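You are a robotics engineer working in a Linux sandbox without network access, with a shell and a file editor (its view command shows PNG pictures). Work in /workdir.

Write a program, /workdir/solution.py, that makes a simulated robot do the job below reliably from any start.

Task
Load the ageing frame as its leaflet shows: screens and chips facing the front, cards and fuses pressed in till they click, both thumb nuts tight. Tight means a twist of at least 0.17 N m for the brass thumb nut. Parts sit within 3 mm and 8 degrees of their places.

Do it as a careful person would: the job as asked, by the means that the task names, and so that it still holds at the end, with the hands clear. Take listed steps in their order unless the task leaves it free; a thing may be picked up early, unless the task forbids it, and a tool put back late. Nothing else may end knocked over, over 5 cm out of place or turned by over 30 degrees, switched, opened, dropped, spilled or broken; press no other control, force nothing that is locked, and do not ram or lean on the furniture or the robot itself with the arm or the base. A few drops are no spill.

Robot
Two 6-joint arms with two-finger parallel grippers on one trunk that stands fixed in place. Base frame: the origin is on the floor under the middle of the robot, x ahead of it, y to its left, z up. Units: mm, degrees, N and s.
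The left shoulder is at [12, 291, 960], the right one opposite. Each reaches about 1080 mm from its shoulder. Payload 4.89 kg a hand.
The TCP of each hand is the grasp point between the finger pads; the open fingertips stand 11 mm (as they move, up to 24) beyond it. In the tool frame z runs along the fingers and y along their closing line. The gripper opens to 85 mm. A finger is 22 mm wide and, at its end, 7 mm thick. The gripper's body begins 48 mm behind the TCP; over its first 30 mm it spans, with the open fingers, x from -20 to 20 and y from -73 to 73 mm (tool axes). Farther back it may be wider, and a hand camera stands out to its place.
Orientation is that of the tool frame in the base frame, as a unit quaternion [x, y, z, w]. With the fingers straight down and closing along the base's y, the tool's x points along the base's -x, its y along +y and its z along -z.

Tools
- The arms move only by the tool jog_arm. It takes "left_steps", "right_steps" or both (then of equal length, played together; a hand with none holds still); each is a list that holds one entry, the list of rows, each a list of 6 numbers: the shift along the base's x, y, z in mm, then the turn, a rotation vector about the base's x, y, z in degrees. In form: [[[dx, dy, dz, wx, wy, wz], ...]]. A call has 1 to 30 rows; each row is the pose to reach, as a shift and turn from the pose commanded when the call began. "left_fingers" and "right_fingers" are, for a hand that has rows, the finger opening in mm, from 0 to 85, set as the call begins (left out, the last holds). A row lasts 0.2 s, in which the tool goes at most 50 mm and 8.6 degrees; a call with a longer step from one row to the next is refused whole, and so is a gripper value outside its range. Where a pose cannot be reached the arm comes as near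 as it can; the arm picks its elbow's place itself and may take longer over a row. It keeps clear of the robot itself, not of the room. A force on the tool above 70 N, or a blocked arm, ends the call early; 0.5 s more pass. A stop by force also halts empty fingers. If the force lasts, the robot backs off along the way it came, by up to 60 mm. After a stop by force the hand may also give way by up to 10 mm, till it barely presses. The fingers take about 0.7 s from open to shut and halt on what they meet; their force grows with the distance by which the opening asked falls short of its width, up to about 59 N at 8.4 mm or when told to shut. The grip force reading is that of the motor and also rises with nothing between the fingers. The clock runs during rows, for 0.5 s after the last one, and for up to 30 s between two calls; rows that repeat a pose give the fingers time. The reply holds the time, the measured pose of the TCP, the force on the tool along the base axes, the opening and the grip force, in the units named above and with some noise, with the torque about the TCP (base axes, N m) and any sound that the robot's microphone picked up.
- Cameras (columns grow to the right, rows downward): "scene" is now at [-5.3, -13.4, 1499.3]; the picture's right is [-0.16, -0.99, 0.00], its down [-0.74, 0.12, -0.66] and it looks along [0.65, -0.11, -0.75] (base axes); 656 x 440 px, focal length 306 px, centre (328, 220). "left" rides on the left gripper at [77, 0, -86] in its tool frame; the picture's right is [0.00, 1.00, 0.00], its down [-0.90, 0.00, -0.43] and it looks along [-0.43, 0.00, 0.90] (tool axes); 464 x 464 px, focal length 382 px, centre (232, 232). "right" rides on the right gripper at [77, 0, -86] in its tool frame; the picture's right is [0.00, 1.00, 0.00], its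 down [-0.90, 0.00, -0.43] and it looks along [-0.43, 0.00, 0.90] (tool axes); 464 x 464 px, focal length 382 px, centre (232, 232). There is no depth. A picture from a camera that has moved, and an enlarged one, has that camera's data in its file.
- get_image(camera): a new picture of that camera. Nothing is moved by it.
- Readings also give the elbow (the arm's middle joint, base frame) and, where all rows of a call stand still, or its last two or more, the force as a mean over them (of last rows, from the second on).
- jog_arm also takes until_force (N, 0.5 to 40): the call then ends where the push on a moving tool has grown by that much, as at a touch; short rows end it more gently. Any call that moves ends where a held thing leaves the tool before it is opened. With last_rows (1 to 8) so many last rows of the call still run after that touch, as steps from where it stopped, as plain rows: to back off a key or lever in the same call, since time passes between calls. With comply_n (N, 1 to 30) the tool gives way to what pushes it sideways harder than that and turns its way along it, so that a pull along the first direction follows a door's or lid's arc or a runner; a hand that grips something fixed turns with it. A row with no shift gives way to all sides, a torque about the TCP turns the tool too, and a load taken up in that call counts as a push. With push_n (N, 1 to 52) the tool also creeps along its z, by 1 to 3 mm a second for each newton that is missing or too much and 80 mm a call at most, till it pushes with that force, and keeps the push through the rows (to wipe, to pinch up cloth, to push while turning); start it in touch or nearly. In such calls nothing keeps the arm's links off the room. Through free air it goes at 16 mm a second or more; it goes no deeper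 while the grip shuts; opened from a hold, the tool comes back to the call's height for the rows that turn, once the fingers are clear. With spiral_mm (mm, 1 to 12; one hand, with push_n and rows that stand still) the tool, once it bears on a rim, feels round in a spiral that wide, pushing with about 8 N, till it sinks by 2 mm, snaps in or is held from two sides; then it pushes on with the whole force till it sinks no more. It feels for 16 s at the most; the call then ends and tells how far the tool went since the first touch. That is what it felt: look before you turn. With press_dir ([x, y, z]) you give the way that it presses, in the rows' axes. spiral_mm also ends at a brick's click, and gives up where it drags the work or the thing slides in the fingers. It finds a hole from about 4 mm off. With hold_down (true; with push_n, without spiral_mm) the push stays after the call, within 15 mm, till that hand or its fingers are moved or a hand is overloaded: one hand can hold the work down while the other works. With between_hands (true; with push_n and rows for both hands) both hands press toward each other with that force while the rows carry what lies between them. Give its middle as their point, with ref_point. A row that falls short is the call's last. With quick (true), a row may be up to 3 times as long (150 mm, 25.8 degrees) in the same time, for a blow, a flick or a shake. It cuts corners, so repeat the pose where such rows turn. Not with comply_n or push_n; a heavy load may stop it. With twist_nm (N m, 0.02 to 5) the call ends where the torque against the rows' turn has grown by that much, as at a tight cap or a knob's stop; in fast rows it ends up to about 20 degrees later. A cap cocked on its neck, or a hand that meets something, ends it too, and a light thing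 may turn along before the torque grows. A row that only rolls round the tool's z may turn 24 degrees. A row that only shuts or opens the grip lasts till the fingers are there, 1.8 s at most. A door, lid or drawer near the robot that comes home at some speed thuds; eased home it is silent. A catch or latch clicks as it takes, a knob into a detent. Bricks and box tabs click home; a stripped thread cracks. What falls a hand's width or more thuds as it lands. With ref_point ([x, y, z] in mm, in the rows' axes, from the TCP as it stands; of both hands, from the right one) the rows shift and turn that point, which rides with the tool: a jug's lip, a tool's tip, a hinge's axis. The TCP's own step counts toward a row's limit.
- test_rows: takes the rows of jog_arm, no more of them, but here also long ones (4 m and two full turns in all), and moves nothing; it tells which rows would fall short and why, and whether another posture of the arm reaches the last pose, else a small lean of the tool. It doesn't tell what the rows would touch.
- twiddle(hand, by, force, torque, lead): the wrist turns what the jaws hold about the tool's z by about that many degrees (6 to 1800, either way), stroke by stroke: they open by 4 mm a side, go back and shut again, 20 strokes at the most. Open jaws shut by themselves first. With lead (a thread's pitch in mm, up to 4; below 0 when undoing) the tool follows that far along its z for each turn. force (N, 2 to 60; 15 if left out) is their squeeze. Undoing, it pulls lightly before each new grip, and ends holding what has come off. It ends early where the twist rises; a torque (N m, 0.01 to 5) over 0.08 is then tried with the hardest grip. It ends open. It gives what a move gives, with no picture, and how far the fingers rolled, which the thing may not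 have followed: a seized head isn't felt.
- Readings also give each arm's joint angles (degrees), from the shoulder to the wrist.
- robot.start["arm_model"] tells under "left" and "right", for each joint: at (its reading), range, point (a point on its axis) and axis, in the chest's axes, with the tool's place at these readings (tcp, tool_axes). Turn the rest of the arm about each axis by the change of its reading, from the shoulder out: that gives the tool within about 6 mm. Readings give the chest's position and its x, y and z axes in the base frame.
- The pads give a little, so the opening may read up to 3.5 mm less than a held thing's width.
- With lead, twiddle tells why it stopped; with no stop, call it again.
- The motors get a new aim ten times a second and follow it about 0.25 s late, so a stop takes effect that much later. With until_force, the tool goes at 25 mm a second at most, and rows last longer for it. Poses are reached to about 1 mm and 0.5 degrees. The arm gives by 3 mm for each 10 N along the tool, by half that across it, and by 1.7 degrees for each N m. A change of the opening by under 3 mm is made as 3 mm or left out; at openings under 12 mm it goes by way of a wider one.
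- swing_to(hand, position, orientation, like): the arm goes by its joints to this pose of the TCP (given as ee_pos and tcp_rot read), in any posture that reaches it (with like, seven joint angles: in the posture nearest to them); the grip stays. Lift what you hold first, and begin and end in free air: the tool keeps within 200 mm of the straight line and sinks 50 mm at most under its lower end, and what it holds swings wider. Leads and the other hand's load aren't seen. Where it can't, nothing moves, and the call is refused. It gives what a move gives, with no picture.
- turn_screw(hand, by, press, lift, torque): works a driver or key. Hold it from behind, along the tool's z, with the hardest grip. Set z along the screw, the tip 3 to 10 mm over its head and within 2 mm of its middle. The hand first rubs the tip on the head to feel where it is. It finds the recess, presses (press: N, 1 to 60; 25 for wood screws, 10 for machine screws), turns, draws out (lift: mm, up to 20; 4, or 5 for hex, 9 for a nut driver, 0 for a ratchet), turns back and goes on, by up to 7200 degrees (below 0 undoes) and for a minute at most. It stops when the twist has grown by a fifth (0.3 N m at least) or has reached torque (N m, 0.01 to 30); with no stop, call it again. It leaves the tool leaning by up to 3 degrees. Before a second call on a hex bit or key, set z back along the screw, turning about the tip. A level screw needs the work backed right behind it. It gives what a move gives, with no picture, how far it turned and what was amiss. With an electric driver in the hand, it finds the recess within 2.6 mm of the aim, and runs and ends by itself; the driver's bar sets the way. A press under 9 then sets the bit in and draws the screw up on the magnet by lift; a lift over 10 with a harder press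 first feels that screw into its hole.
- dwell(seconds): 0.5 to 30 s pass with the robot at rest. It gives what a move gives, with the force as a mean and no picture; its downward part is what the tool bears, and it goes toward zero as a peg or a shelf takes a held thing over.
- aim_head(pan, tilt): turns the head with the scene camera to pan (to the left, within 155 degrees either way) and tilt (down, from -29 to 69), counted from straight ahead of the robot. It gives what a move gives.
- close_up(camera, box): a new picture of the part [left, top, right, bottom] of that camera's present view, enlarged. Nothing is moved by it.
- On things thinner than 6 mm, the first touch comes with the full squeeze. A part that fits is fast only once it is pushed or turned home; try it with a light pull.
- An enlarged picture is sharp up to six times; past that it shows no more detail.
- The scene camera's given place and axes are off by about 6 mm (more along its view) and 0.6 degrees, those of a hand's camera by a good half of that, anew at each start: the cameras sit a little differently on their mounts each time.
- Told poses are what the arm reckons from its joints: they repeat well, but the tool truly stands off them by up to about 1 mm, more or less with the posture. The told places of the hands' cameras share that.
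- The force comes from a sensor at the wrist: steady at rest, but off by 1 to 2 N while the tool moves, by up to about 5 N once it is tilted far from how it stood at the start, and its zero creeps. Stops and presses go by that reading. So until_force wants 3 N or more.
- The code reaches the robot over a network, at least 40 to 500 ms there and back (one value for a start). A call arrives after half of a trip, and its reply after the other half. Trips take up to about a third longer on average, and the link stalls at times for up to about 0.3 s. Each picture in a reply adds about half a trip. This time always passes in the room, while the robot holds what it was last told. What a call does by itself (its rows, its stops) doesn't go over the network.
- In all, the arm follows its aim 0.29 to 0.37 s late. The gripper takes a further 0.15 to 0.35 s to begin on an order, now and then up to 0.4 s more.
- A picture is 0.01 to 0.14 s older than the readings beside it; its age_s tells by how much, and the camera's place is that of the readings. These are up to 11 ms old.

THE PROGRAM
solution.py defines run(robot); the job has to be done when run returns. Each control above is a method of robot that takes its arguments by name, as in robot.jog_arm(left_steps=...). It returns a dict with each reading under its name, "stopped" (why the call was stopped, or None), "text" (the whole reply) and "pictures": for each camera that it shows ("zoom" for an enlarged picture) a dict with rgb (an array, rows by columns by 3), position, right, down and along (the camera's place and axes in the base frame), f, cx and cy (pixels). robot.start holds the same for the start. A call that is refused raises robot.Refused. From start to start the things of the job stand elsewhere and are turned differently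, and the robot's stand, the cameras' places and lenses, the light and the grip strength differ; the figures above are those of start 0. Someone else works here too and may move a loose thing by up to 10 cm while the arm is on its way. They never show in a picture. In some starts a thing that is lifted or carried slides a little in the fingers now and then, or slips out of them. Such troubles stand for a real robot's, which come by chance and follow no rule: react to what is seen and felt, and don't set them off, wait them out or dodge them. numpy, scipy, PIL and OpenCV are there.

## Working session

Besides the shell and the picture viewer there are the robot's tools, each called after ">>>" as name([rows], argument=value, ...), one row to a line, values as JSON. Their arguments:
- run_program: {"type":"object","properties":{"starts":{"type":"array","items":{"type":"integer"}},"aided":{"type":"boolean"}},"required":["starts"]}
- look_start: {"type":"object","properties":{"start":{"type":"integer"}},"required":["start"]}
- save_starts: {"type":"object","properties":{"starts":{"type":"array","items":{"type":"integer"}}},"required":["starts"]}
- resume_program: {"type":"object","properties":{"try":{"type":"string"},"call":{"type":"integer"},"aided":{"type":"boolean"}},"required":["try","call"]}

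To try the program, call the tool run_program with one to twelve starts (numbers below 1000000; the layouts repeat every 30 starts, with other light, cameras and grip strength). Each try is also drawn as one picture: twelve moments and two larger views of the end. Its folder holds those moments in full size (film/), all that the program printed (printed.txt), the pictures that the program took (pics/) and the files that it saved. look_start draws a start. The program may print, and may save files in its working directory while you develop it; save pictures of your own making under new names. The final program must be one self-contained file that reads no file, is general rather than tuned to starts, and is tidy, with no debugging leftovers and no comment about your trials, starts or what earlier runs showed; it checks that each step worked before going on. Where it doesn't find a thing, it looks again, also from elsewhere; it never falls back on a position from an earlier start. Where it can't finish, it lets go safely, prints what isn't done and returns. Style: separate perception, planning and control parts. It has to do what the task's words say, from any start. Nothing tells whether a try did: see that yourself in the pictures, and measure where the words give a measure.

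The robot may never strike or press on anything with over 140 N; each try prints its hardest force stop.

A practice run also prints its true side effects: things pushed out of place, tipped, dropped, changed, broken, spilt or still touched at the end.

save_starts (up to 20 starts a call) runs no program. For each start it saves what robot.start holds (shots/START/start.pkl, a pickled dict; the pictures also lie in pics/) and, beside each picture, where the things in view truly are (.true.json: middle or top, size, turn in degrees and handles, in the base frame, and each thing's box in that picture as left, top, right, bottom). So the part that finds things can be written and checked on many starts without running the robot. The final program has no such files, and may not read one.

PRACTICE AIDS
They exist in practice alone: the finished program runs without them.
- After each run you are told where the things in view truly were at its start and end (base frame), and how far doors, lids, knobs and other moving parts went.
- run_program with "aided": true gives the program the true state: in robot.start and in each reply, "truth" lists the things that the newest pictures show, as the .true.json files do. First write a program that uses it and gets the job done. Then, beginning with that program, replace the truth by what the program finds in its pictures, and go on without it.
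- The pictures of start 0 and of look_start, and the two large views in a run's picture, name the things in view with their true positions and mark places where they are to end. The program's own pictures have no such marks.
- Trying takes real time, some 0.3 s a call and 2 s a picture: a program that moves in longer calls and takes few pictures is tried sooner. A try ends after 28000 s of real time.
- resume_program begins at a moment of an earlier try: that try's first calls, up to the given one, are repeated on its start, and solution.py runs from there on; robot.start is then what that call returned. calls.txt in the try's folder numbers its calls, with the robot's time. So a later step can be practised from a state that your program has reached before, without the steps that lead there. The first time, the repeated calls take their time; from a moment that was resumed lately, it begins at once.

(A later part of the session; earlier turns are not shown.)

```bash
cd /workdir; cat src/70_control.py src/80_job.py; echo ------; cat tmp/x0.py; echo -----; cat tmp/x1.py; echo ----; cat dev_wrap.py build.py replay.py off.py pic.py lg.sh
```

```text
# ======================================================================================================
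# Control
# ======================================================================================================

class Link:
    """The robot's controls, with its newest readings."""

    def __init__(self, robot):
        self.robot, self.readings = robot, dict(robot.start)
        self.clicks = 0

    def call(self, control, **arguments):
        reply = getattr(self.robot, control)(**arguments)
        self.readings.update(reply)
        self.clicks += sum(line.startswith("heard") and ("snap" in line or "click" in line)
                           for line in reply["text"].splitlines())
        return reply


class Arm:
    """One arm. aim is the pose that it was last told, from which its rows count."""

    def __init__(self, link, side):
        self.link, self.side = link, side
        self.chain = Chain(link.readings, side)
        self.aim, self.aim_doubt = self.pose, 1.0
        self.opening = WIDE_OPEN
        self.zero = self.reading("ft_force")

    def reading(self, name):
        return np.array(self.link.readings[f"{self.side}_{name}"], float)

    @property
    def pose(self):
        pose = shift(*self.reading("ee_pos"))
        pose[:3, :3] = Rotation.from_quat(self.reading("tcp_rot")).as_matrix()
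        return pose

    @property
    def width(self):
        return float(self.reading("grip_width"))

    @property
    def force(self):
        """Force on the tool since it was last tared."""
        return self.reading("ft_force") - self.zero

    def tare(self):
        self.zero = self.reading("ft_force")

    def solids(self):
        joints = self.reading("joint angles")[self.chain.used]
        return carried(self.pose, hand_solids(self.width)) + self.chain.solids(joints)

    def play(self, poses, opening=None, **options):
        """Runs through poses, one row each, and gives the last reply."""
        if opening is not None:
            self.opening = float(np.clip(opening, 0, WIDE_OPEN))
            options[f"{self.side}_fingers"] = self.opening
        for first in range(0, len(poses), 30):
            rows = [step_between(self.aim, pose).round(3).tolist() for pose in poses[first:first + 30]]
            reply = self.link.call("jog_arm", **{f"{self.side}_steps": [rows]}, **options)
            self.aim = poses[first + len(rows) - 1]
            if reply["stopped"] or "push_n" in options or "comply_n" in options or "out of reach" in reply["text"]:
                self.aim, self.aim_doubt = self.pose, 3.0
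                break
        return reply

    def settle(self):
        """In free air: brings the reckoned aim nearer to where the arm has come to rest."""
        share = self.aim_doubt / (self.aim_doubt + 1.0)
        self.aim = stepped(self.aim, share * step_between(self.aim, self.pose))
        self.aim_doubt = max(self.aim_doubt * (1 - share), 0.1)
        self.tare()

    def move(self, poses, opening=None, stride=45.0):
        """Moves through free air by way of these poses. Tells whether it arrived."""
        reply = self.play(paced([self.aim] + list(poses), stride) + [poses[-1]], opening)
        if not reply["stopped"]:
            self.settle()
        return not reply["stopped"] and length(step_between(self.pose, poses[-1])) < 5.0

    def feel(self, pose, force, stride=3.0, **options):
        """Moves straight to a pose, but stops at a touch. Tells whether it touched."""
        return bool(self.play(paced([self.aim, pose], stride), until_force=force, **options)["stopped"])

    def press(self, force, **options):
        """Pushes straight down with a force."""
        return self.play([self.aim] * 4, push_n=force, press_dir=[0, 0, -1], **options)

    def set_fingers(self, opening):
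        self.play([self.aim], opening)
        return self.width


class Camera:
    """The scene camera, or the one on an arm. mount corrects its told place."""

    def __init__(self, link, name, arms, arm=None):
        self.link, self.name, self.arms, self.arm = link, name, arms, arm
        self.whole = View(link.readings["pictures"][name])
        self.seat = inverse(arm.pose) @ self.whole.told if arm else self.whole.told
        self.mount = None

    def look(self, points=None, margin=1.0, tiles=1):
        """A new picture. With points it is enlarged round them, and may be put together from tiles x tiles."""
        pose = self.arm.pose @ self.seat if self.arm else self.seat
        size, zoom = self.whole.size, 1.0
        if points is not None:
            pixels = self.whole.project(points, pose if self.mount is None else pose @ self.mount) + 0.5
            zoom = min(6.0 / tiles, float(np.min(size / (margin * np.ptp(pixels, axis=0) + 1))))
        if zoom * tiles < 1.15:
            picture = self.link.call("get_image", camera=self.name)["pictures"][self.name]
        else:
            extent = size / max(zoom, 1.0)
            corner = np.clip((pixels.min(0) + pixels.max(0) - extent) / 2, 0, size - extent)
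            boxes = [np.r_[corner + extent * cell / tiles, corner + extent * np.add(cell, 1) / tiles]
                     for cell in itertools.product(range(tiles), repeat=2)]
            picture = stitched([self.link.call("close_up", camera=self.name, box=each.round(3).tolist())
                                ["pictures"]["zoom"] for each in boxes])
        return View(picture, self.mount, [solid for arm in self.arms for solid in arm.solids()])
# ======================================================================================================
# The job
# ======================================================================================================

class Trouble(Exception):
    """Something that the job can't get past."""


class Job:
    def __init__(self, robot):
        self.link = Link(robot)
        self.arms = [Arm(self.link, side) for side in ("right", "left")]
        self.scene = Camera(self.link, "scene", self.arms)
        self.cameras = {arm: Camera(self.link, arm.side, self.arms, arm) for arm in self.arms}
        self.frames = {}
        self.bench = None

    def parking_pose(self, arm):
        return shift(380, np.copysign(400, arm.chain.points[0, 1]), 1100) @ FINGERS_DOWN

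    def travel(self, arm, pose, opening=None, load=(), but=(), stride=45.0):
        """Takes a hand to a pose, over whatever is in the way."""
        carrying = hand_solids(max(arm.width, opening or 0.0)) + list(load)
        route = find_route(arm.chain, arm.aim, pose, carrying, self.bench.obstacles(but) if self.bench else [])
        log('travel', arm.side, pose[:3, 3], None if route is None else (len(route), route[0][2, 3]))  #dev
        return route is not None and arm.move(route, opening, stride)

    def park(self, arm):
        if length(step_between(arm.aim, self.parking_pose(arm))) > 5:
            self.travel(arm, self.parking_pose(arm))

    def locate_frame(self):
        view = self.scene.look()
        centre = view.on_plane(view.centre, BENCH_HEIGHT + FRAME_HEIGHT)
        frame, score = find_frame([view], centre, 399, range(-90, 91, 3), 3.0)
        log('frame', frame[:3, 3], yaw_of(frame), score)  #dev
        view = self.scene.look(carry(frame, FRAME_BODY), 1.25)
        frame, score = find_frame([view], frame[:3, 3], 24, yaw_of(frame) + np.arange(-4, 4.1), 1.5)
        log('frame', frame[:3, 3], yaw_of(frame), score)  #dev
        self.bench = Bench(frame)
        return view

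    def calibrate(self, arm):
        """Looks at the sockets from several sides, to find the frame as this arm reckons and its camera's place."""
        camera, frame, views = self.cameras[arm], self.bench.frame, []
        target = carry(frame, (6, 43, 0))
        outward = np.radians(arm.chain.bearing(target))
        across = np.array([np.sin(outward), -np.cos(outward), 0])
        for spin, least_lean, distance in ((0, 0, 210), (90, 0, 250), (180, 0, 210), (180, 25, 210)):
            for lean in range(least_lean, 41, 10):
                attitude = turn(across * lean) @ turn(Z * (yaw_of(frame) + spin)) @ FINGERS_DOWN
                pose = viewpoint(camera.seat, target, attitude, distance)
                if arm.chain.solve(pose) is not None and self.travel(arm, pose, WIDE_OPEN):
                    views.append(camera.look())
                    break
        if not self.frames:
            frame, score = find_frame(views, frame[:3, 3], 39, yaw_of(frame) + np.arange(-2, 2.1), 1.5)
            log('frame by hand', frame[:3, 3], yaw_of(frame), score)  #dev
        hiding = carried(frame, STUDS) + [solid for thing in self.bench.things for solid in thing.solids()]
        spread = (10, 10, 3, 1.5) if not self.frames else (1, 1, 0.7, 0.15)
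        fit, camera.mount = calibrate_on_frame(views, frame, spread, (4, 0.5), hiding)
        self.frames[arm] = fit.pose
        log('calibrated', arm.side, fit.pose[:3, 3], yaw_of(fit.pose), fit.values, fit.support)  #dev

    def survey(self):
        """Finds the loose parts anew with the scene camera."""
        for arm in self.arms:
            self.park(arm)
        bench = self.bench
        bench.things = [thing for thing in bench.things if thing.fitted]
        view = self.scene.look(carry(bench.ground, bench.AREA), tiles=2)
        if bench.leaflet is None:
            bench.leaflet = find_leaflet(view, bench)
        if bench.fuse_rack is None:
            bench.fuse_rack = find_fuse_rack(view, bench)
        bench.update(view)
        for thing in bench.things:
            bench.note_holder(thing)
        return view
------
def setup(robot):
    job = Job(Logged(robot))
    for arm in job.arms: job.park(arm)
    view = job.locate_frame()
    arm = job.arms[0]
    job.calibrate(arm)
    moved = (job.frames[arm] - job.bench.frame)[:3, 3] @ view.told[:3, :3]
    job.bench.frame = job.frames[arm]
    fit, job.scene.mount = calibrate_on_frame([view], job.bench.frame, (0.01,)*4, (6, 0.6), carried(job.bench.frame, STUDS), moved)
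    job.survey()
    job.planner = Planner(job.bench, job.arms)
    return job, arm
def show(job, p):
    q = inverse(job.bench.frame) @ p
    return np.r_[q[:3, 3], rotvec_of(q)]
def xpick(job, move, dist=55, lift=30):
    arm, thing, grip = move.arm, move.thing, move.grip
    log('MOVE', thing.kind.name, arm.side, grip.label, move.cost)
    cam = job.cameras[arm]
    for other in job.arms:
        if other is not arm: job.park(other)
    if cam.mount is None: job.calibrate(arm)
    job.travel(arm, hover_pose(thing.pose @ grip.pose, dist), WIDE_OPEN)
    view = cam.look(np.concatenate(thing.solids()), 1.8 if thing.kind is not FUSE else 3)
    old = thing.pose
    thing.pose, fit = resting_pose([view], thing.kind, thing.pose, job.bench.obstacles([thing]))
    log('sighted', thing.kind.name, show(job, thing.pose), step_between(old, thing.pose), fit.support, fit.misfit)
    tool = thing.pose @ grip.pose
    arm.move([hover_pose(tool, 45)], grip.opening); arm.set_fingers(grip.opening)
    arm.feel(tool, 8, 5)
    arm.set_fingers(0)
    held = inverse(arm.pose) @ thing.pose
    log('held vs nominal', step_between(inverse(grip.pose), held))
    held = inverse(grip.pose)
    arm.move([raised(arm.aim, lift)], stride=15)
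    return held
def xinhand(job, arm, thing, held, grip):
    guess = arm.pose @ held
    pts = np.concatenate(carried(guess, thing.kind.bulk))
    views = [job.cameras[arm].look(pts, 2.0), job.scene.look(pts, 1.5)]
    pivot = arm.pose @ shift(z=tip_reach(grip.width) - 6)
    for vs in (views[:1], views[1:], views):
        pose, fit = refine_part(vs, thing.kind, guess, pivot, (2, 0.7, 2, 0.7, 3, 0.7), job.bench.obstacles([thing]))
        log('in hand', fit.values, fit.support, fit.misfit, fit.count)
    return inverse(arm.pose) @ pose
def xplace(job, move, held):
    arm, thing, grip, goal, kind, entry = move.arm, move.thing, move.grip, move.target, move.thing.kind, move.seat.entry
    job.travel(arm, raised(goal, entry + 8) @ inverse(held), load=carried(held, kind.bulk), but=[thing], stride=35)
    held = xinhand(job, arm, thing, held, grip)
    arm.move([raised(goal, entry + 2.5) @ inverse(held)]); log('above', show(job, arm.pose @ held))
    arm.feel(raised(goal, -4) @ inverse(held), 4, 1.0); log('contact', show(job, arm.pose @ held), arm.force)
    if kind is not NUT and (arm.pose @ held)[2, 3] - goal[2, 3] > entry - 2:
        arm.press(10, spiral_mm=2.5); log('spiral', show(job, arm.pose @ held), arm.force)
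    return held
def xleave(job, move):
    arm, thing, kind = move.arm, move.thing, move.thing.kind
    arm.set_fingers(move.grip.opening)
    arm.move([hover_pose(arm.aim, 20)], stride=10)
    arm.move([hover_pose(arm.aim, 35 if kind is not BAR else 130)], WIDE_OPEN if kind in (BAR, CRADLE) else None)
    thing.pose = move.target; thing.fitted = True
    view = job.cameras[arm].look(np.concatenate(thing.solids()), 2)
    pose, fit = refine_part([view], kind, move.target, move.target @ shift(*kind.middle), (3, 2, 3, 2, 4, 1.5), job.bench.obstacles([thing])); log('seated', show(job, pose), fit.support)
    T = [t for t in job.link.readings.get('truth', []) if length(np.array(t['centre']) - thing.middle) < 40]
    log([(t['name'], job.bench.local(t['centre']), t['foot_top_z'], t['yaw'], t['tilt']) for t in T])
-----
def run(robot):
    job, arm = setup(robot)
    log('rack', job.bench.local(job.bench.fuse_rack[:3,3]))
----
import pickle, time, os, sys, traceback
np.set_printoptions(precision=2, suppress=True, linewidth=200)
DEV = {'n': 0, 't': 0.0, 'file': None, 'echo': False}
def _fmt(a):
    if isinstance(a, (float, np.floating)): return f'{a:.2f}'
    if isinstance(a, dict): return '{' + ', '.join(f'{k}:{_fmt(v)}' for k, v in a.items()) + '}'
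    if isinstance(a, (list, tuple)): return '(' + ', '.join(_fmt(v) for v in a) + ')'
    return str(a)
def log(*a):
    line = f"[{DEV['n']} {DEV['t']:.0f}s] " + ' '.join(_fmt(x) for x in a)
    if DEV['echo']: print(line)
    elif DEV['file']: DEV['file'].write(line + '\n'); DEV['file'].flush()
def _bare(r):
    r = dict(r); r['pictures'] = {k: {a: b for a, b in p.items() if a != 'rgb'} for k, p in (r.get('pictures') or {}).items()}
    return r
_SKIP = ('time_s', 'left_', 'right_', 'chest', 'head pan')
class Logged:
    def __init__(self, robot, first=0):
        self.robot, self.start, self.Refused = robot, robot.start, robot.Refused
        DEV['n'] = first; DEV['file'] = open('log.txt', 'w'); self.out = open('replies.pkl', 'wb')
        pickle.dump((first, 'start', {}, _bare(robot.start)), self.out)
    def __getattr__(self, name):
        def call(**kw):
            try: r = getattr(self.robot, name)(**kw)
            except self.Refused as e:
                log('REFUSED', name, e); raise
            DEV['n'] += 1; DEV['t'] = r.get('time_s', DEV['t'])
            pickle.dump((DEV['n'], name, kw, _bare(r)), self.out); self.out.flush()
            words = ' | '.join(l for l in r['text'].splitlines() if l.strip() and not l.startswith(_SKIP))
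            if name not in ('get_image', 'close_up'):
                side = kw.get('hand') or ('left' if 'left_steps' in kw else 'right')
                opts = {k: v for k, v in kw.items() if not k.endswith('_steps')}
                rows = kw.get(side + '_steps', [[]])[0]
                log('  >', name, side[0], len(rows), opts, np.array(r[side + '_ee_pos']), 'F', np.array(r[side + '_ft_force']), 'M', np.array(r[side + '_moment']), 'w', r[side + '_grip_width'], 'g', r[side + '_gripper_force'], words[:400])
            return r
        return call
import glob,sys
def source(dev=True):
    s='\n\n'.join(open(f).read() for f in sorted(glob.glob('/workdir/src/*.py')))
    if dev: return s+'\n\n'+open('/workdir/dev_wrap.py').read()
    return ''.join(l for l in s.splitlines(True) if not l.rstrip().endswith('#dev'))
if __name__=='__main__':
    final='--final' in sys.argv
    s=source(not final)
    for extra in sys.argv[1:]:
        if not extra.startswith('--'): s+='\n\n'+open(extra).read()
    open('/workdir/solution.py','w').write(s); compile(s,'solution.py','exec'); print(len(s.splitlines()),'lines')
"""Offline access to a logged try: replies with pictures, and a robot that replays them."""
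import pickle,glob,json,numpy as np
from PIL import Image
def replies(run):
    run=glob.glob(f'/workdir/runs/{int(run):03d}_*')[0]
    out=[]
    with open(run+'/replies.pkl','rb') as f:
        while True:
            try: out.append(pickle.load(f))
            except Exception: break
    files=sorted(glob.glob(run+'/pics/*.png'))
    n=sum(len(r['pictures']) for _,name,_,r in out[1:])
    it=iter(files[len(files)-n:] if n else [])
    for k,(_,name,kw,r) in enumerate(out):
        for cam,p in r['pictures'].items():
            p['file']=f'{run}/pics/000_{cam}.png' if k==0 else next(it)
    return out
def picture(p):
    p=dict(p); p['rgb']=np.array(Image.open(p['file']).convert('RGB')); return p
def full(r):
    r=dict(r); r['pictures']={k:picture(p) for k,p in r['pictures'].items()}; return r
class Ended(BaseException): pass
class Replay:
    class Refused(Exception): pass
    def __init__(s,run,stop=None):
        s.log=replies(run); s.start=full(s.log[0][3]); s.k=0; s.stop=stop; s.dev={}
    def __getattr__(s,name):
        def call(**kw):
            s.k+=1
            if s.k>=len(s.log) or s.log[s.k][1]!=name or (s.stop and s.log[s.k][0]>s.stop): raise Ended(s.k,name)
            s.dev['n']=s.log[s.k][0]
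            return full(s.log[s.k][3])
        return call
"""exec(open('off.py').read()): the program's names plus replay helpers."""
import sys; sys.path.insert(0,'/workdir')
import build,replay,dev
exec(build.source()); DEV['echo']=True
Logged=lambda r,*a:r
VIEWS={}
_look=Camera.look
def _spy(self,*a,**k):
    v=_look(self,*a,**k); VIEWS[self.link.robot.dev.get('n')]=v; DEV['n']=self.link.robot.dev.get('n'); return v
Camera.look=_spy
class Still:
    """A robot that stands at one call of a logged try."""
    def __init__(s,run): s.R=replay.replies(run); s.by={n:(name,kw,r) for n,name,kw,r in s.R}; s.start=replay.full(s.R[0][3]); s.dev={}
def view_at(still,job,n,cam,parts=1):
    for k in sorted(still.by):
        if k<=n: job.link.readings.update(still.by[k][2])
    ps=[replay.picture(list(still.by[k][2]['pictures'].values())[0]) for k in range(n-parts+1,n+1)]
    return View(stitched(ps) if parts>1 else ps[0],cam.mount,[s for a in job.arms for s in a.solids()])
import sys,replay
from sheet import sheet
# pic.py run cols size call call ... : contact sheet of the pictures of these calls -> tmp/a.png
R={n:r for n,name,kw,r in replay.replies(sys.argv[1])}
ns=[int(a) for a in sys.argv[4:]]
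fs=[(n,p['file']) for n in ns for p in R[n]['pictures'].values()]
sheet([f for n,f in fs],'tmp/a.png',int(sys.argv[2]),int(sys.argv[3]) or None,[str(n) for n,f in fs])
#!/bin/bash
# lg.sh run from to [width]: the log between two calls
awk -v a=$2 -v b=$3 '{n=substr($1,2)+0; if ($1 !~ /^\[/ || (n>=a && n<=b)) print}' /workdir/runs/$(printf %03d $1)_*/log.txt | sed 's/\(right\|left\) joints allow[^|]*//; s/(right hand): the force on the tool changed by as much as was asked; the commanded pose now lies on the row.s line, as far along as the tool got//; s/jog_arm //; s/right_fingers/f/; s/\.00\b//g; s/  */ /g' | cut -c1-${4:-260}
```

View /workdir/start0/pics/000_scene.png

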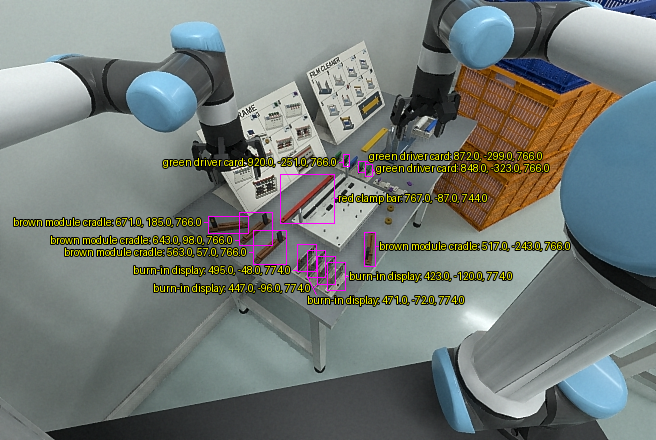

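```bash
cd /workdir; ls; ls runs runs/013*/ | head -60; ./lg.sh 13 0 75 230
```

```text
build.py
dev.py
dev_wrap.py
lg.sh
lib0.py
m1.py
m2.py
m3.py
m4.py
m5.py
m6.py
off.py
pic.py
pics
replay.py
rsheet.py
runs
sheet.py
shots
solution.py
src
start0
tmp
runs:
002_start1
003_start0
005_start0
006_start0
007_start0
008_start0
009_start0
010_start0
011_start0
012_start0
013_start0

runs/013_start0/:
calls.txt
film
film.png
log.txt
pics
printed.txt
replies.pkl
solution.py
[0 0s] travel right [ 380. -400. 1100.] (16, 1096.50)
[1 2s] > r 6 {} [ 380.1 -399.7 1099.6] F [0.2 0.1 0. ] M [-0.02 0.03 0.01] w 85.30 g 0.10 
[1 2s] travel left [ 380. 400. 1100.] (26, 1042.60)
[2 5s] > l 10 {} [ 380.5 399.6 1100.3] F [ 0.3 -1.1 0.5] M [0.19 0.03 0. ] w 85.30 g 0 
[3 5s] frame [ 675.97 -168.32 768. ] -45 0.88
[4 5s] frame [ 677.03 -169.38 768. ] -45 0.83
[4 5s] travel right [ 701.96 -133.73 871.4 ] (34, 1099.80)
[5 10s] > r 13 {f:85} [ 701.4 -133.4 871.3] F [-0.5 -0.6 0. ] M [ 0.09 -0.09 0.01] w 85.30 g 0.10 
[6 10s] travel right [ 690.02 -165.16 907.5 ] (18, 871.37)
[7 14s] > r 13 {f:85} [ 690. -165.2 908.1] F [-0.1 -0.3 -0.4] M [ 0.03 -0.01 0. ] w 85.30 g 0 
[8 14s] travel right [ 721.4 -152.72 871.4 ] (17, 907.65)
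[9 18s] > r 13 {f:85} [ 721.8 -152.7 871.1] F [-0.4 -0.4 0.2] M [ 0.04 -0.05 0.01] w 85.30 g 0 
[10 18s] travel right [ 680.72 -169.99 863.93] (10, 871.34)
[11 20s] > r 5 {f:85} [ 680.7 -170.1 864.3] F [-0.4 0.3 -0.9] M [ 0.01 -0.1 -0.05] w 85.30 g 0.10 
[12 20s] frame by hand [ 684.45 -185.29 768. ] -45 0.73
[12 20s] calibrated right [ 683.55 -185.13 768.21] -45.09 {values:[-0.76 -0.53 0.21 -0.09 2.54 0.28 3.02 0.22 -0.04 0.12], support:0.96, misfit:0.09, count:1337}
[12 20s] travel right [ 380. -400. 1100.] (32, 863.99)
[13 26s] > r 19 {} [ 379.9 -400.4 1100.5] F [ 0.6 0.2 -0.3] M [-0.02 0.07 0. ] w 85.30 g 0.10 
[17 26s] found blue pattern card [ 891.65 -274.98 783.26] -44.88 1.14 score 0.89 0.80 0.22
[17 26s] found green driver card [ 939.69 -227.23 783.26] -44.96 1.10 score 0.84 0.84 0.20
[17 26s] found green driver card [ 915.88 -251.24 783.26] -44.89 1.26 score 0.82 0.80 0.21
[17 26s] found green driver card [ 868. -299.05 783.26] -44.99 1.25 score 0.81 0.76 0.22
[17 26s] found green driver card [ 843.96 -322.9 783.26] -44.91 1.62 score 0.81 0.80 0.29
[17 26s] found fuse [ 693.67 -390.72 742.71] 156.06 90.08 score 0.81 0.94 0.12
[17 26s] found fuse [ 776.88 -463.29 742.7 ] -174.13 89.93 score 0.83 1 0.16
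[17 26s] found fuse [ 752.96 -384.4 746.7 ] -37.27 90.20 score 0.79 0.92 0.21
[17 26s] found fuse [ 798.27 -352.61 758.21] -44.47 0 score 0.70 1 0.17
[17 26s] found clamp bar [766.42 -87.67 744.2 ] -45.65 0.04 score 0.77 0.95 0.20
[17 26s] found thumb nut [ 607.28 -328.51 749.21] -0.06 0 score 0.88 0.73 0.08
[17 26s] found thumb nut [ 661.27 -353.34 749.21] -0.11 0 score 0.88 0.77 0.10
[17 26s] found cradle [670.64 184.76 747.33] 89.98 0 score 0.80 0.97 0.12
[17 26s] found cradle [562.87 57.1 747.33] -47.12 0.01 score 0.71 0.99 0.10
[17 26s] found cradle [642.32 97.84 747.33] -46.99 0.01 score 0.72 0.99 0.11
[17 26s] found cradle [ 516.44 -243.09 747.33] 159.25 0.02 score 0.61 0.81 0.15
[17 26s] found display [469.33 -23.49 798.21] -45.07 0.30 score 0.93 1 0.11
[17 26s] found display [445.41 -47.66 798.21] -45.12 0.17 score 0.91 1 0.08
[17 26s] found display [421.03 -71.32 798.21] -45.14 0.20 score 0.90 0.83 0.10
[17 26s] found display [397.01 -95.48 798.21] -45.12 0.03 score 0.87 0.83 0.09
[17 26s] planned blue pattern card 0.02
[17 26s] MOVE blue pattern card right ((0, 0, 39), 0, 0, 4.50) 0.09
[17 26s] travel right [ 890.66 -275.99 854.2 ] (41, 1100.07)
[18 34s] > r 16 {f:85} [ 890.7 -276.1 854.1] F [-1. -0.2 0. ] M [ 0.02 -0.16 0.01] w 85.30 g 0 
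[19 34s] sighted blue pattern card [212.53 86.9 -23.98 1.54 0.05 -0.28] [ 2.93 0.12 0.01 0.32 -0.25 -0.49] 0.99 0.14
[20 36s] > r 2 {f:17} [ 893.1 -276.5 844.4] F [-0.2 0. 0.6] M [-0.01 -0.04 0.01] w 16.90 g 0 
[21 37s] > r 1 {f:17} [ 893.1 -276.5 844.3] F [-0.3 -0.1 0.9] M [ 0.01 -0.05 0.01] w 16.90 g 0 
[22 40s] > r 10 {until_force:8} [ 894. -275.7 798.9] F [-0.1 -0.2 0.9] M [ 0.03 -0.02 0.03] w 16.90 g 0.10 
[23 41s] > r 1 {f:0} [ 894. -275.7 799.1] F [ 0. -0.1 0.8] M [ 0.03 -0.04 0.02] w 8.10 g 58.70 
[23 41s] held vs nominal [ 0.25 0.21 -0.1 0.1 0.11 -0.06]
[24 43s] > r 3 {} [ 894. -275.5 829.2] F [-0.7 -0.8 -0.3] M [ 0.12 -0.1 0. ] w 8.10 g 59.10 
[24 43s] travel right [666.43 -78.3 838.21] (23, 829.20)
[25 46s] > r 10 {} [666.4 -79. 838.1] F [-0.1 0. -0.2] M [ 0. -0.02 0.01] w 8.10 g 59.20 
[27 46s] in hand [ 0. 0.37 0.04 -0.43 -0.19 0.16] 0.90 0.15 62
[27 46s] in hand [-0.19 0.01 -0.17 -0.09 0.51 -0.02] 0.45 0.09 26
[27 46s] in hand [-0.42 0.35 0.12 -0.46 -0.31 0.13] 0.70 0.16 87
[28 48s] > r 2 {} [665.9 -77.8 833. ] F [ 0. -0.6 0.6] M [ 0.09 -0.03 0.01] w 8.10 g 59 
[28 48s] above [-88.24 63.41 9.67 -0.08 0.08 0.04]
[29 51s] > r 14 {until_force:4} [665.7 -78.2 824.4] F [ 0. -0.2 1.2] M [ 0.01 -0.02 0.01] w 8.10 g 58.90 | stopped in row 13 
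[29 51s] contact [-88.1 62.99 1.07 -0.08 0.08 0.04] [0. 0.4 0.6]
[30 53s] > r 4 {push_n:12, press_dir:(0, 0, -1)} [665.8 -78.2 823.2] F [-3.3 -1.8 10.2] M [-0.07 -0.09 -0.04] w 8.10 g 59 | heard: snap
[30 53s] push 12 [-87.74 62.94 -0.13 -0.2 -0.22 0.04] [-3.3 -1.2 9.6]
[31 54s] > r 1 {f:17} [665.8 -78.2 823.1] F [-0.3 -0.5 0.1] M [ 0.06 -0.05 0.01] w 17.70 g 0 
[32 56s] > r 3 {} [666.2 -78.3 838.7] F [-0.2 -0.3 -0.5] M [ 0.05 -0.03 -0.01] w 17.70 g 0 
[33 57s] > r 2 {} [666.7 -78.1 873.7] F [-0.3 0.2 -0.2] M [-0.03 -0.05 0. ] w 17.70 g 0 
[34 57s] seated [-88.68 62.72 0.76 -0.55 0.25 0.16] 0.95
[34 57s] ((blue pattern card, [-86.85 63.21 21.79], (768, 812), -45, 0))
[34 57s] planned green driver card 0.04
[34 57s] MOVE green driver card right ((0, 0, 39), 0, 0, 4.50) 0.09
[34 57s] travel right [ 938.74 -228.2 854.2 ] (23, 874.34)
[35 60s] > r 9 {f:85} [ 938.6 -228.1 853.4] F [-0.3 -0.2 -0.3] M [ 0.02 -0.05 0. ] w 85.30 g 0 
[36 60s] sighted green driver card [212.61 155.5 -23.96 2.38 0.02 0.01] [ 3.56 0.76 0.03 0.92 -0.9 -0.12] 1 0.08
[37 62s] > r 2 {f:17} [ 940.5 -228.9 844. ] F [-0.4 -0.6 -0.3] M [ 0.08 -0.06 0. ] w 16.90 g 0.10 
[38 63s] > r 1 {f:17} [ 940.6 -229. 844. ] F [ 0.1 -0.5 -0.3] M [0.07 0.01 0.01] w 16.90 g 0 
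[39 66s] > r 9 {until_force:8} [ 942.8 -227.6 799.1] F [-0.6 0.1 0.1] M [-0.02 -0.08 0.01] w 16.90 g 0 
[40 67s] > r 1 {f:0} [ 942.9 -227.7 799.3] F [-0.6 0. 0.2] M [ 0. -0.11 0.01] w 8.10 g 58.90 
[40 67s] held vs nominal [ 0.4 -0.42 0.09 -0. -0.22 -0.1 ]
[41 69s] > r 3 {} [ 942. -227.1 828.6] F [ 0.1 -0.3 -0.4] M [ 0.05 0.01 -0.01] w 8.10 g 59.10 
[41 69s] travel right [ 705.93 -117.92 838.21] (20, 829.09)
[42 71s] > r 9 {} [ 706.1 -118.4 837.5] F [ 0.2 -0.1 0. ] M [0.03 0.02 0. ] w 8.10 g 58.10 
[44 71s] in hand [ 0.12 0.06 0.44 0.4 -0.18 0.14] 0.92 0.21 74
[44 71s] in hand [ 0.22 0.12 -0.39 -0.01 -1.02 0.03] 0.59 0.07 21
[44 71s] in hand [ 0.26 0.09 0.27 0.42 -0.28 0.11] 0.79 0.19 95
[45 74s] > r 2 {} [ 706.6 -118.3 833.3] F [-0.1 -0.5 0.2] M [ 0.08 -0.02 0. ] w 8.10 g 59.10 
[45 74s] above [-31.49 63.89 9.82 0.17 0.09 0.21]
[46 76s] > r 14 {until_force:4} [ 706. -118.4 828.6] F [-0.4 -0.4 0. ] M [0.03 0. 0.01] w 8.10 g 58.70 | stopped in row 8 
[46 76s] contact [-31.8 63.3 5.12 0.07 0.04 0.21] [-0.3 0.1 -0.2]
[47 78s] > r 4 {push_n:10, press_dir:(0, 0, -1), spiral_mm:2.50} [ 705.6 -118.2 823.1] F [ 0.8 -0.7 0.4] M [0.05 0.06 0. ] w 8.10 g 59.10 | the right tool went since the first touch: [-0.2, 0.2, -0.8] | heard: snap | stopped in ro
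[47 78s] spiral [-32.24 62.91 -0.38 -0.19 0.06 0.06] [ 0.9 -0.2 0.2]
[48 79s] > r 4 {push_n:12, press_dir:(0, 0, -1)} [ 705.7 -118.2 823.1] F [-2.9 -1.6 12.7] M [-0.02 0.18 0. ] w 8.10 g 58.40 
[48 79s] push 12 [-32.17 62.98 -0.38 -0.19 0.06 0.06] [-2.8 -1.1 12.5]
[49 81s] > r 4 {push_n:25, press_dir:(0, 0, -1)} [ 705.7 -118.1 823.1] F [-6.2 -3.1 25. ] M [0.01 0.3 0. ] w 8.10 g 59.10 
[49 81s] push 25 [-32.24 63.05 -0.38 -0.19 0.06 0.06] [-6.1 -2.6 24.8]
[50 83s] > r 4 {push_n:50, press_dir:(0, 0, -1)} [ 705.7 -118.1 823.1] F [-13.4 -5.4 50.1] M [-0.05 0.46 -0.02] w 8.10 g 58.60 
[50 83s] push 50 [-32.18 63.19 -0.38 -0.04 0. 0.06] [-13.3 -4.9 49.9]
[51 85s] > r 1 {f:17} [ 705.6 -118.2 823.1] F [ 0.1 -0.6 0.3] M [0.08 0.01 0.01] w 17.70 g 0.10 
[52 87s] > r 4 {} [ 705.6 -118.1 818.8] F [ 0. -0.7 -0.7] M [ 0.1 0. -0.01] w 17.70 g 0 
[53 88s] > r 2 {} [ 705.6 -118.9 854.2] F [-0.2 -0.4 -0.6] M [ 0.07 -0.03 -0.01] w 17.70 g 0.10 
[54 88s] seated [-31.88 63.05 0.32 -0.05 -0.39 0.22] 0.94
[54 88s] ((green driver card, [-31.69 63.3 21.79], (768, 812), -45, 0))
[54 88s] planned green driver card 0.04
[54 88s] MOVE green driver card right ((0, 0, 39), 0, 0, 4.50) 0.10
[54 88s] travel right [ 866.91 -300.15 854.19] (19, 857.44)
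[55 90s] > r 7 {f:85} [ 867.5 -300.8 850.9] F [-0.3 -0.2 -0.1] M [ 0.02 -0.03 0. ] w 85.30 g 0.10 
[56 90s] sighted green driver card [212.7 53.17 -23.97 2.16 0.03 -0.01] [ 2.76 0.2 0.02 0.66 -0.63 -0.11] 1 0.08
[57 92s] > r 2 {f:17} [ 868.1 -300.7 841.7] F [-0.5 -0.3 -0.1] M [ 0.05 -0.06 0.01] w 17.20 g 0.10 
[58 93s] > r 1 {f:17} [ 868.1 -300.7 841.9] F [-0.2 -0.5 -0.3] M [ 0.08 -0.03 0.01] w 17.20 g 0.10 
[59 96s] > r 9 {until_force:8} [ 869.5 -299.7 798.2] F [ 0.1 -0.5 0. ] M [0.07 0.02 0.01] w 17.20 g 0.10 
[60 97s] > r 1 {f:0} [ 869.5 -299.7 798.2] F [-0.2 -0.3 0.3] M [ 0.07 -0.06 0.01] w 8.10 g 59.10 
[60 97s] held vs nominal [-0.17 0.08 -0.98 0.24 0.14 0.18]
[61 99s] > r 3 {} [ 870. -300. 827.8] F [-0.3 -0.5 -0.6] M [ 0.08 -0.05 -0.02] w 8.10 g 59.10 
[61 99s] travel right [ 736.99 -149.09 838.21] (16, 908.94)
[62 102s] > r 12 {} [ 737.1 -148.5 836.8] F [ 0.3 -0.2 0.3] M [0.03 0.03 0.01] w 8.10 g 59 
[64 102s] in hand [-0.96 0.15 -0.53 0.09 -0.11 0.15] 0.91 0.20 67
[64 102s] in hand [-0.45 0.06 -0.68 -0.04 0.3 0.01] 0.62 0.18 21
[64 102s] in hand [-0.67 0.16 -0.91 0.04 0.38 0.16] 0.84 0.19 89
[65 104s] > r 2 {} [ 735.9 -148.4 830.8] F [0. 0. 0.3] M [ 0. -0.01 0.01] w 8.10 g 59.20 
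[65 104s] above [11.33 63.25 8.5 0.07 0.43 0.01]
[66 107s] > r 14 {until_force:4} [ 735.9 -149.1 823.2] F [ 0.1 -0.8 1.2] M [0.08 0.06 0.01] w 8.10 g 58.30 | stopped in row 12 
[66 107s] contact [12.26 62.82 0.91 0.14 -0.04 -0.1 ] [ 0.1 -0.8 0.9]
[67 109s] > r 4 {push_n:12, press_dir:(0, 0, -1)} [ 736.1 -149.1 822.8] F [-2.3 -1.7 12.4] M [ 0.04 0.2 -0.03] w 8.10 g 59 
[67 109s] push 12 [12.41 62.96 0.51 0.14 -0.04 -0.25] [-2.3 -1.7 12.1]
[68 111s] > r 4 {push_n:25, press_dir:(0, 0, -1)} [ 736.3 -149. 821.8] F [-5. -2.9 25. ] M [0.11 0.46 0.01] w 8.10 g 58.40 | heard: snap
[68 111s] push 25 [12.23 63.19 -0.5 0.16 0.22 -0.1 ] [-5. -2.9 24.7]
[69 113s] > r 1 {f:17} [ 736.3 -149. 821.9] F [ 0.3 -0.6 0.2] M [0.08 0.04 0.02] w 17.20 g 0 
[70 114s] > r 4 {} [ 736.3 -148.7 830. ] F [ 0.3 -0.4 0.1] M [0.06 0.03 0. ] w 17.20 g 0.10 
[71 116s] > r 2 {} [ 736.3 -149. 864.8] F [ 0. -0.3 -0.1] M [ 0.05 -0.01 -0.01] w 17.20 g 0.10 
[72 116s] seated [11.96 63. 0.29 -0.13 -0.09 0.02] 0.95
[72 116s] ((green driver card, [12.15 63.37 21.79], (768, 812), -45, 0))
[72 116s] planned green driver card 0.03
[72 116s] MOVE green driver card right ((0, 0, 39), 0, 0, 4.50) 0.11
[72 116s] travel right [ 914.79 -252.36 854.19] (16, 866.60)
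[73 118s] > r 6 {f:85} [ 914.6 -252.7 852.1] F [-0.2 -0.2 -0.2] M [ 0.02 -0.02 0. ] w 85.30 g 0 
[74 118s] sighted green driver card [212.83 120.99 -23.97 2.07 0.03 -0.01] [ 3.01 0.17 0.02 0.58 -0.56 -0.21] 1 0.07
[75 121s] > r 2 {f:17} [ 916.6 -253.1 843.4] F [-0.4 -0.5 0.2] M [ 0.06 -0.06 0. ] w 17.20 g 0 
```

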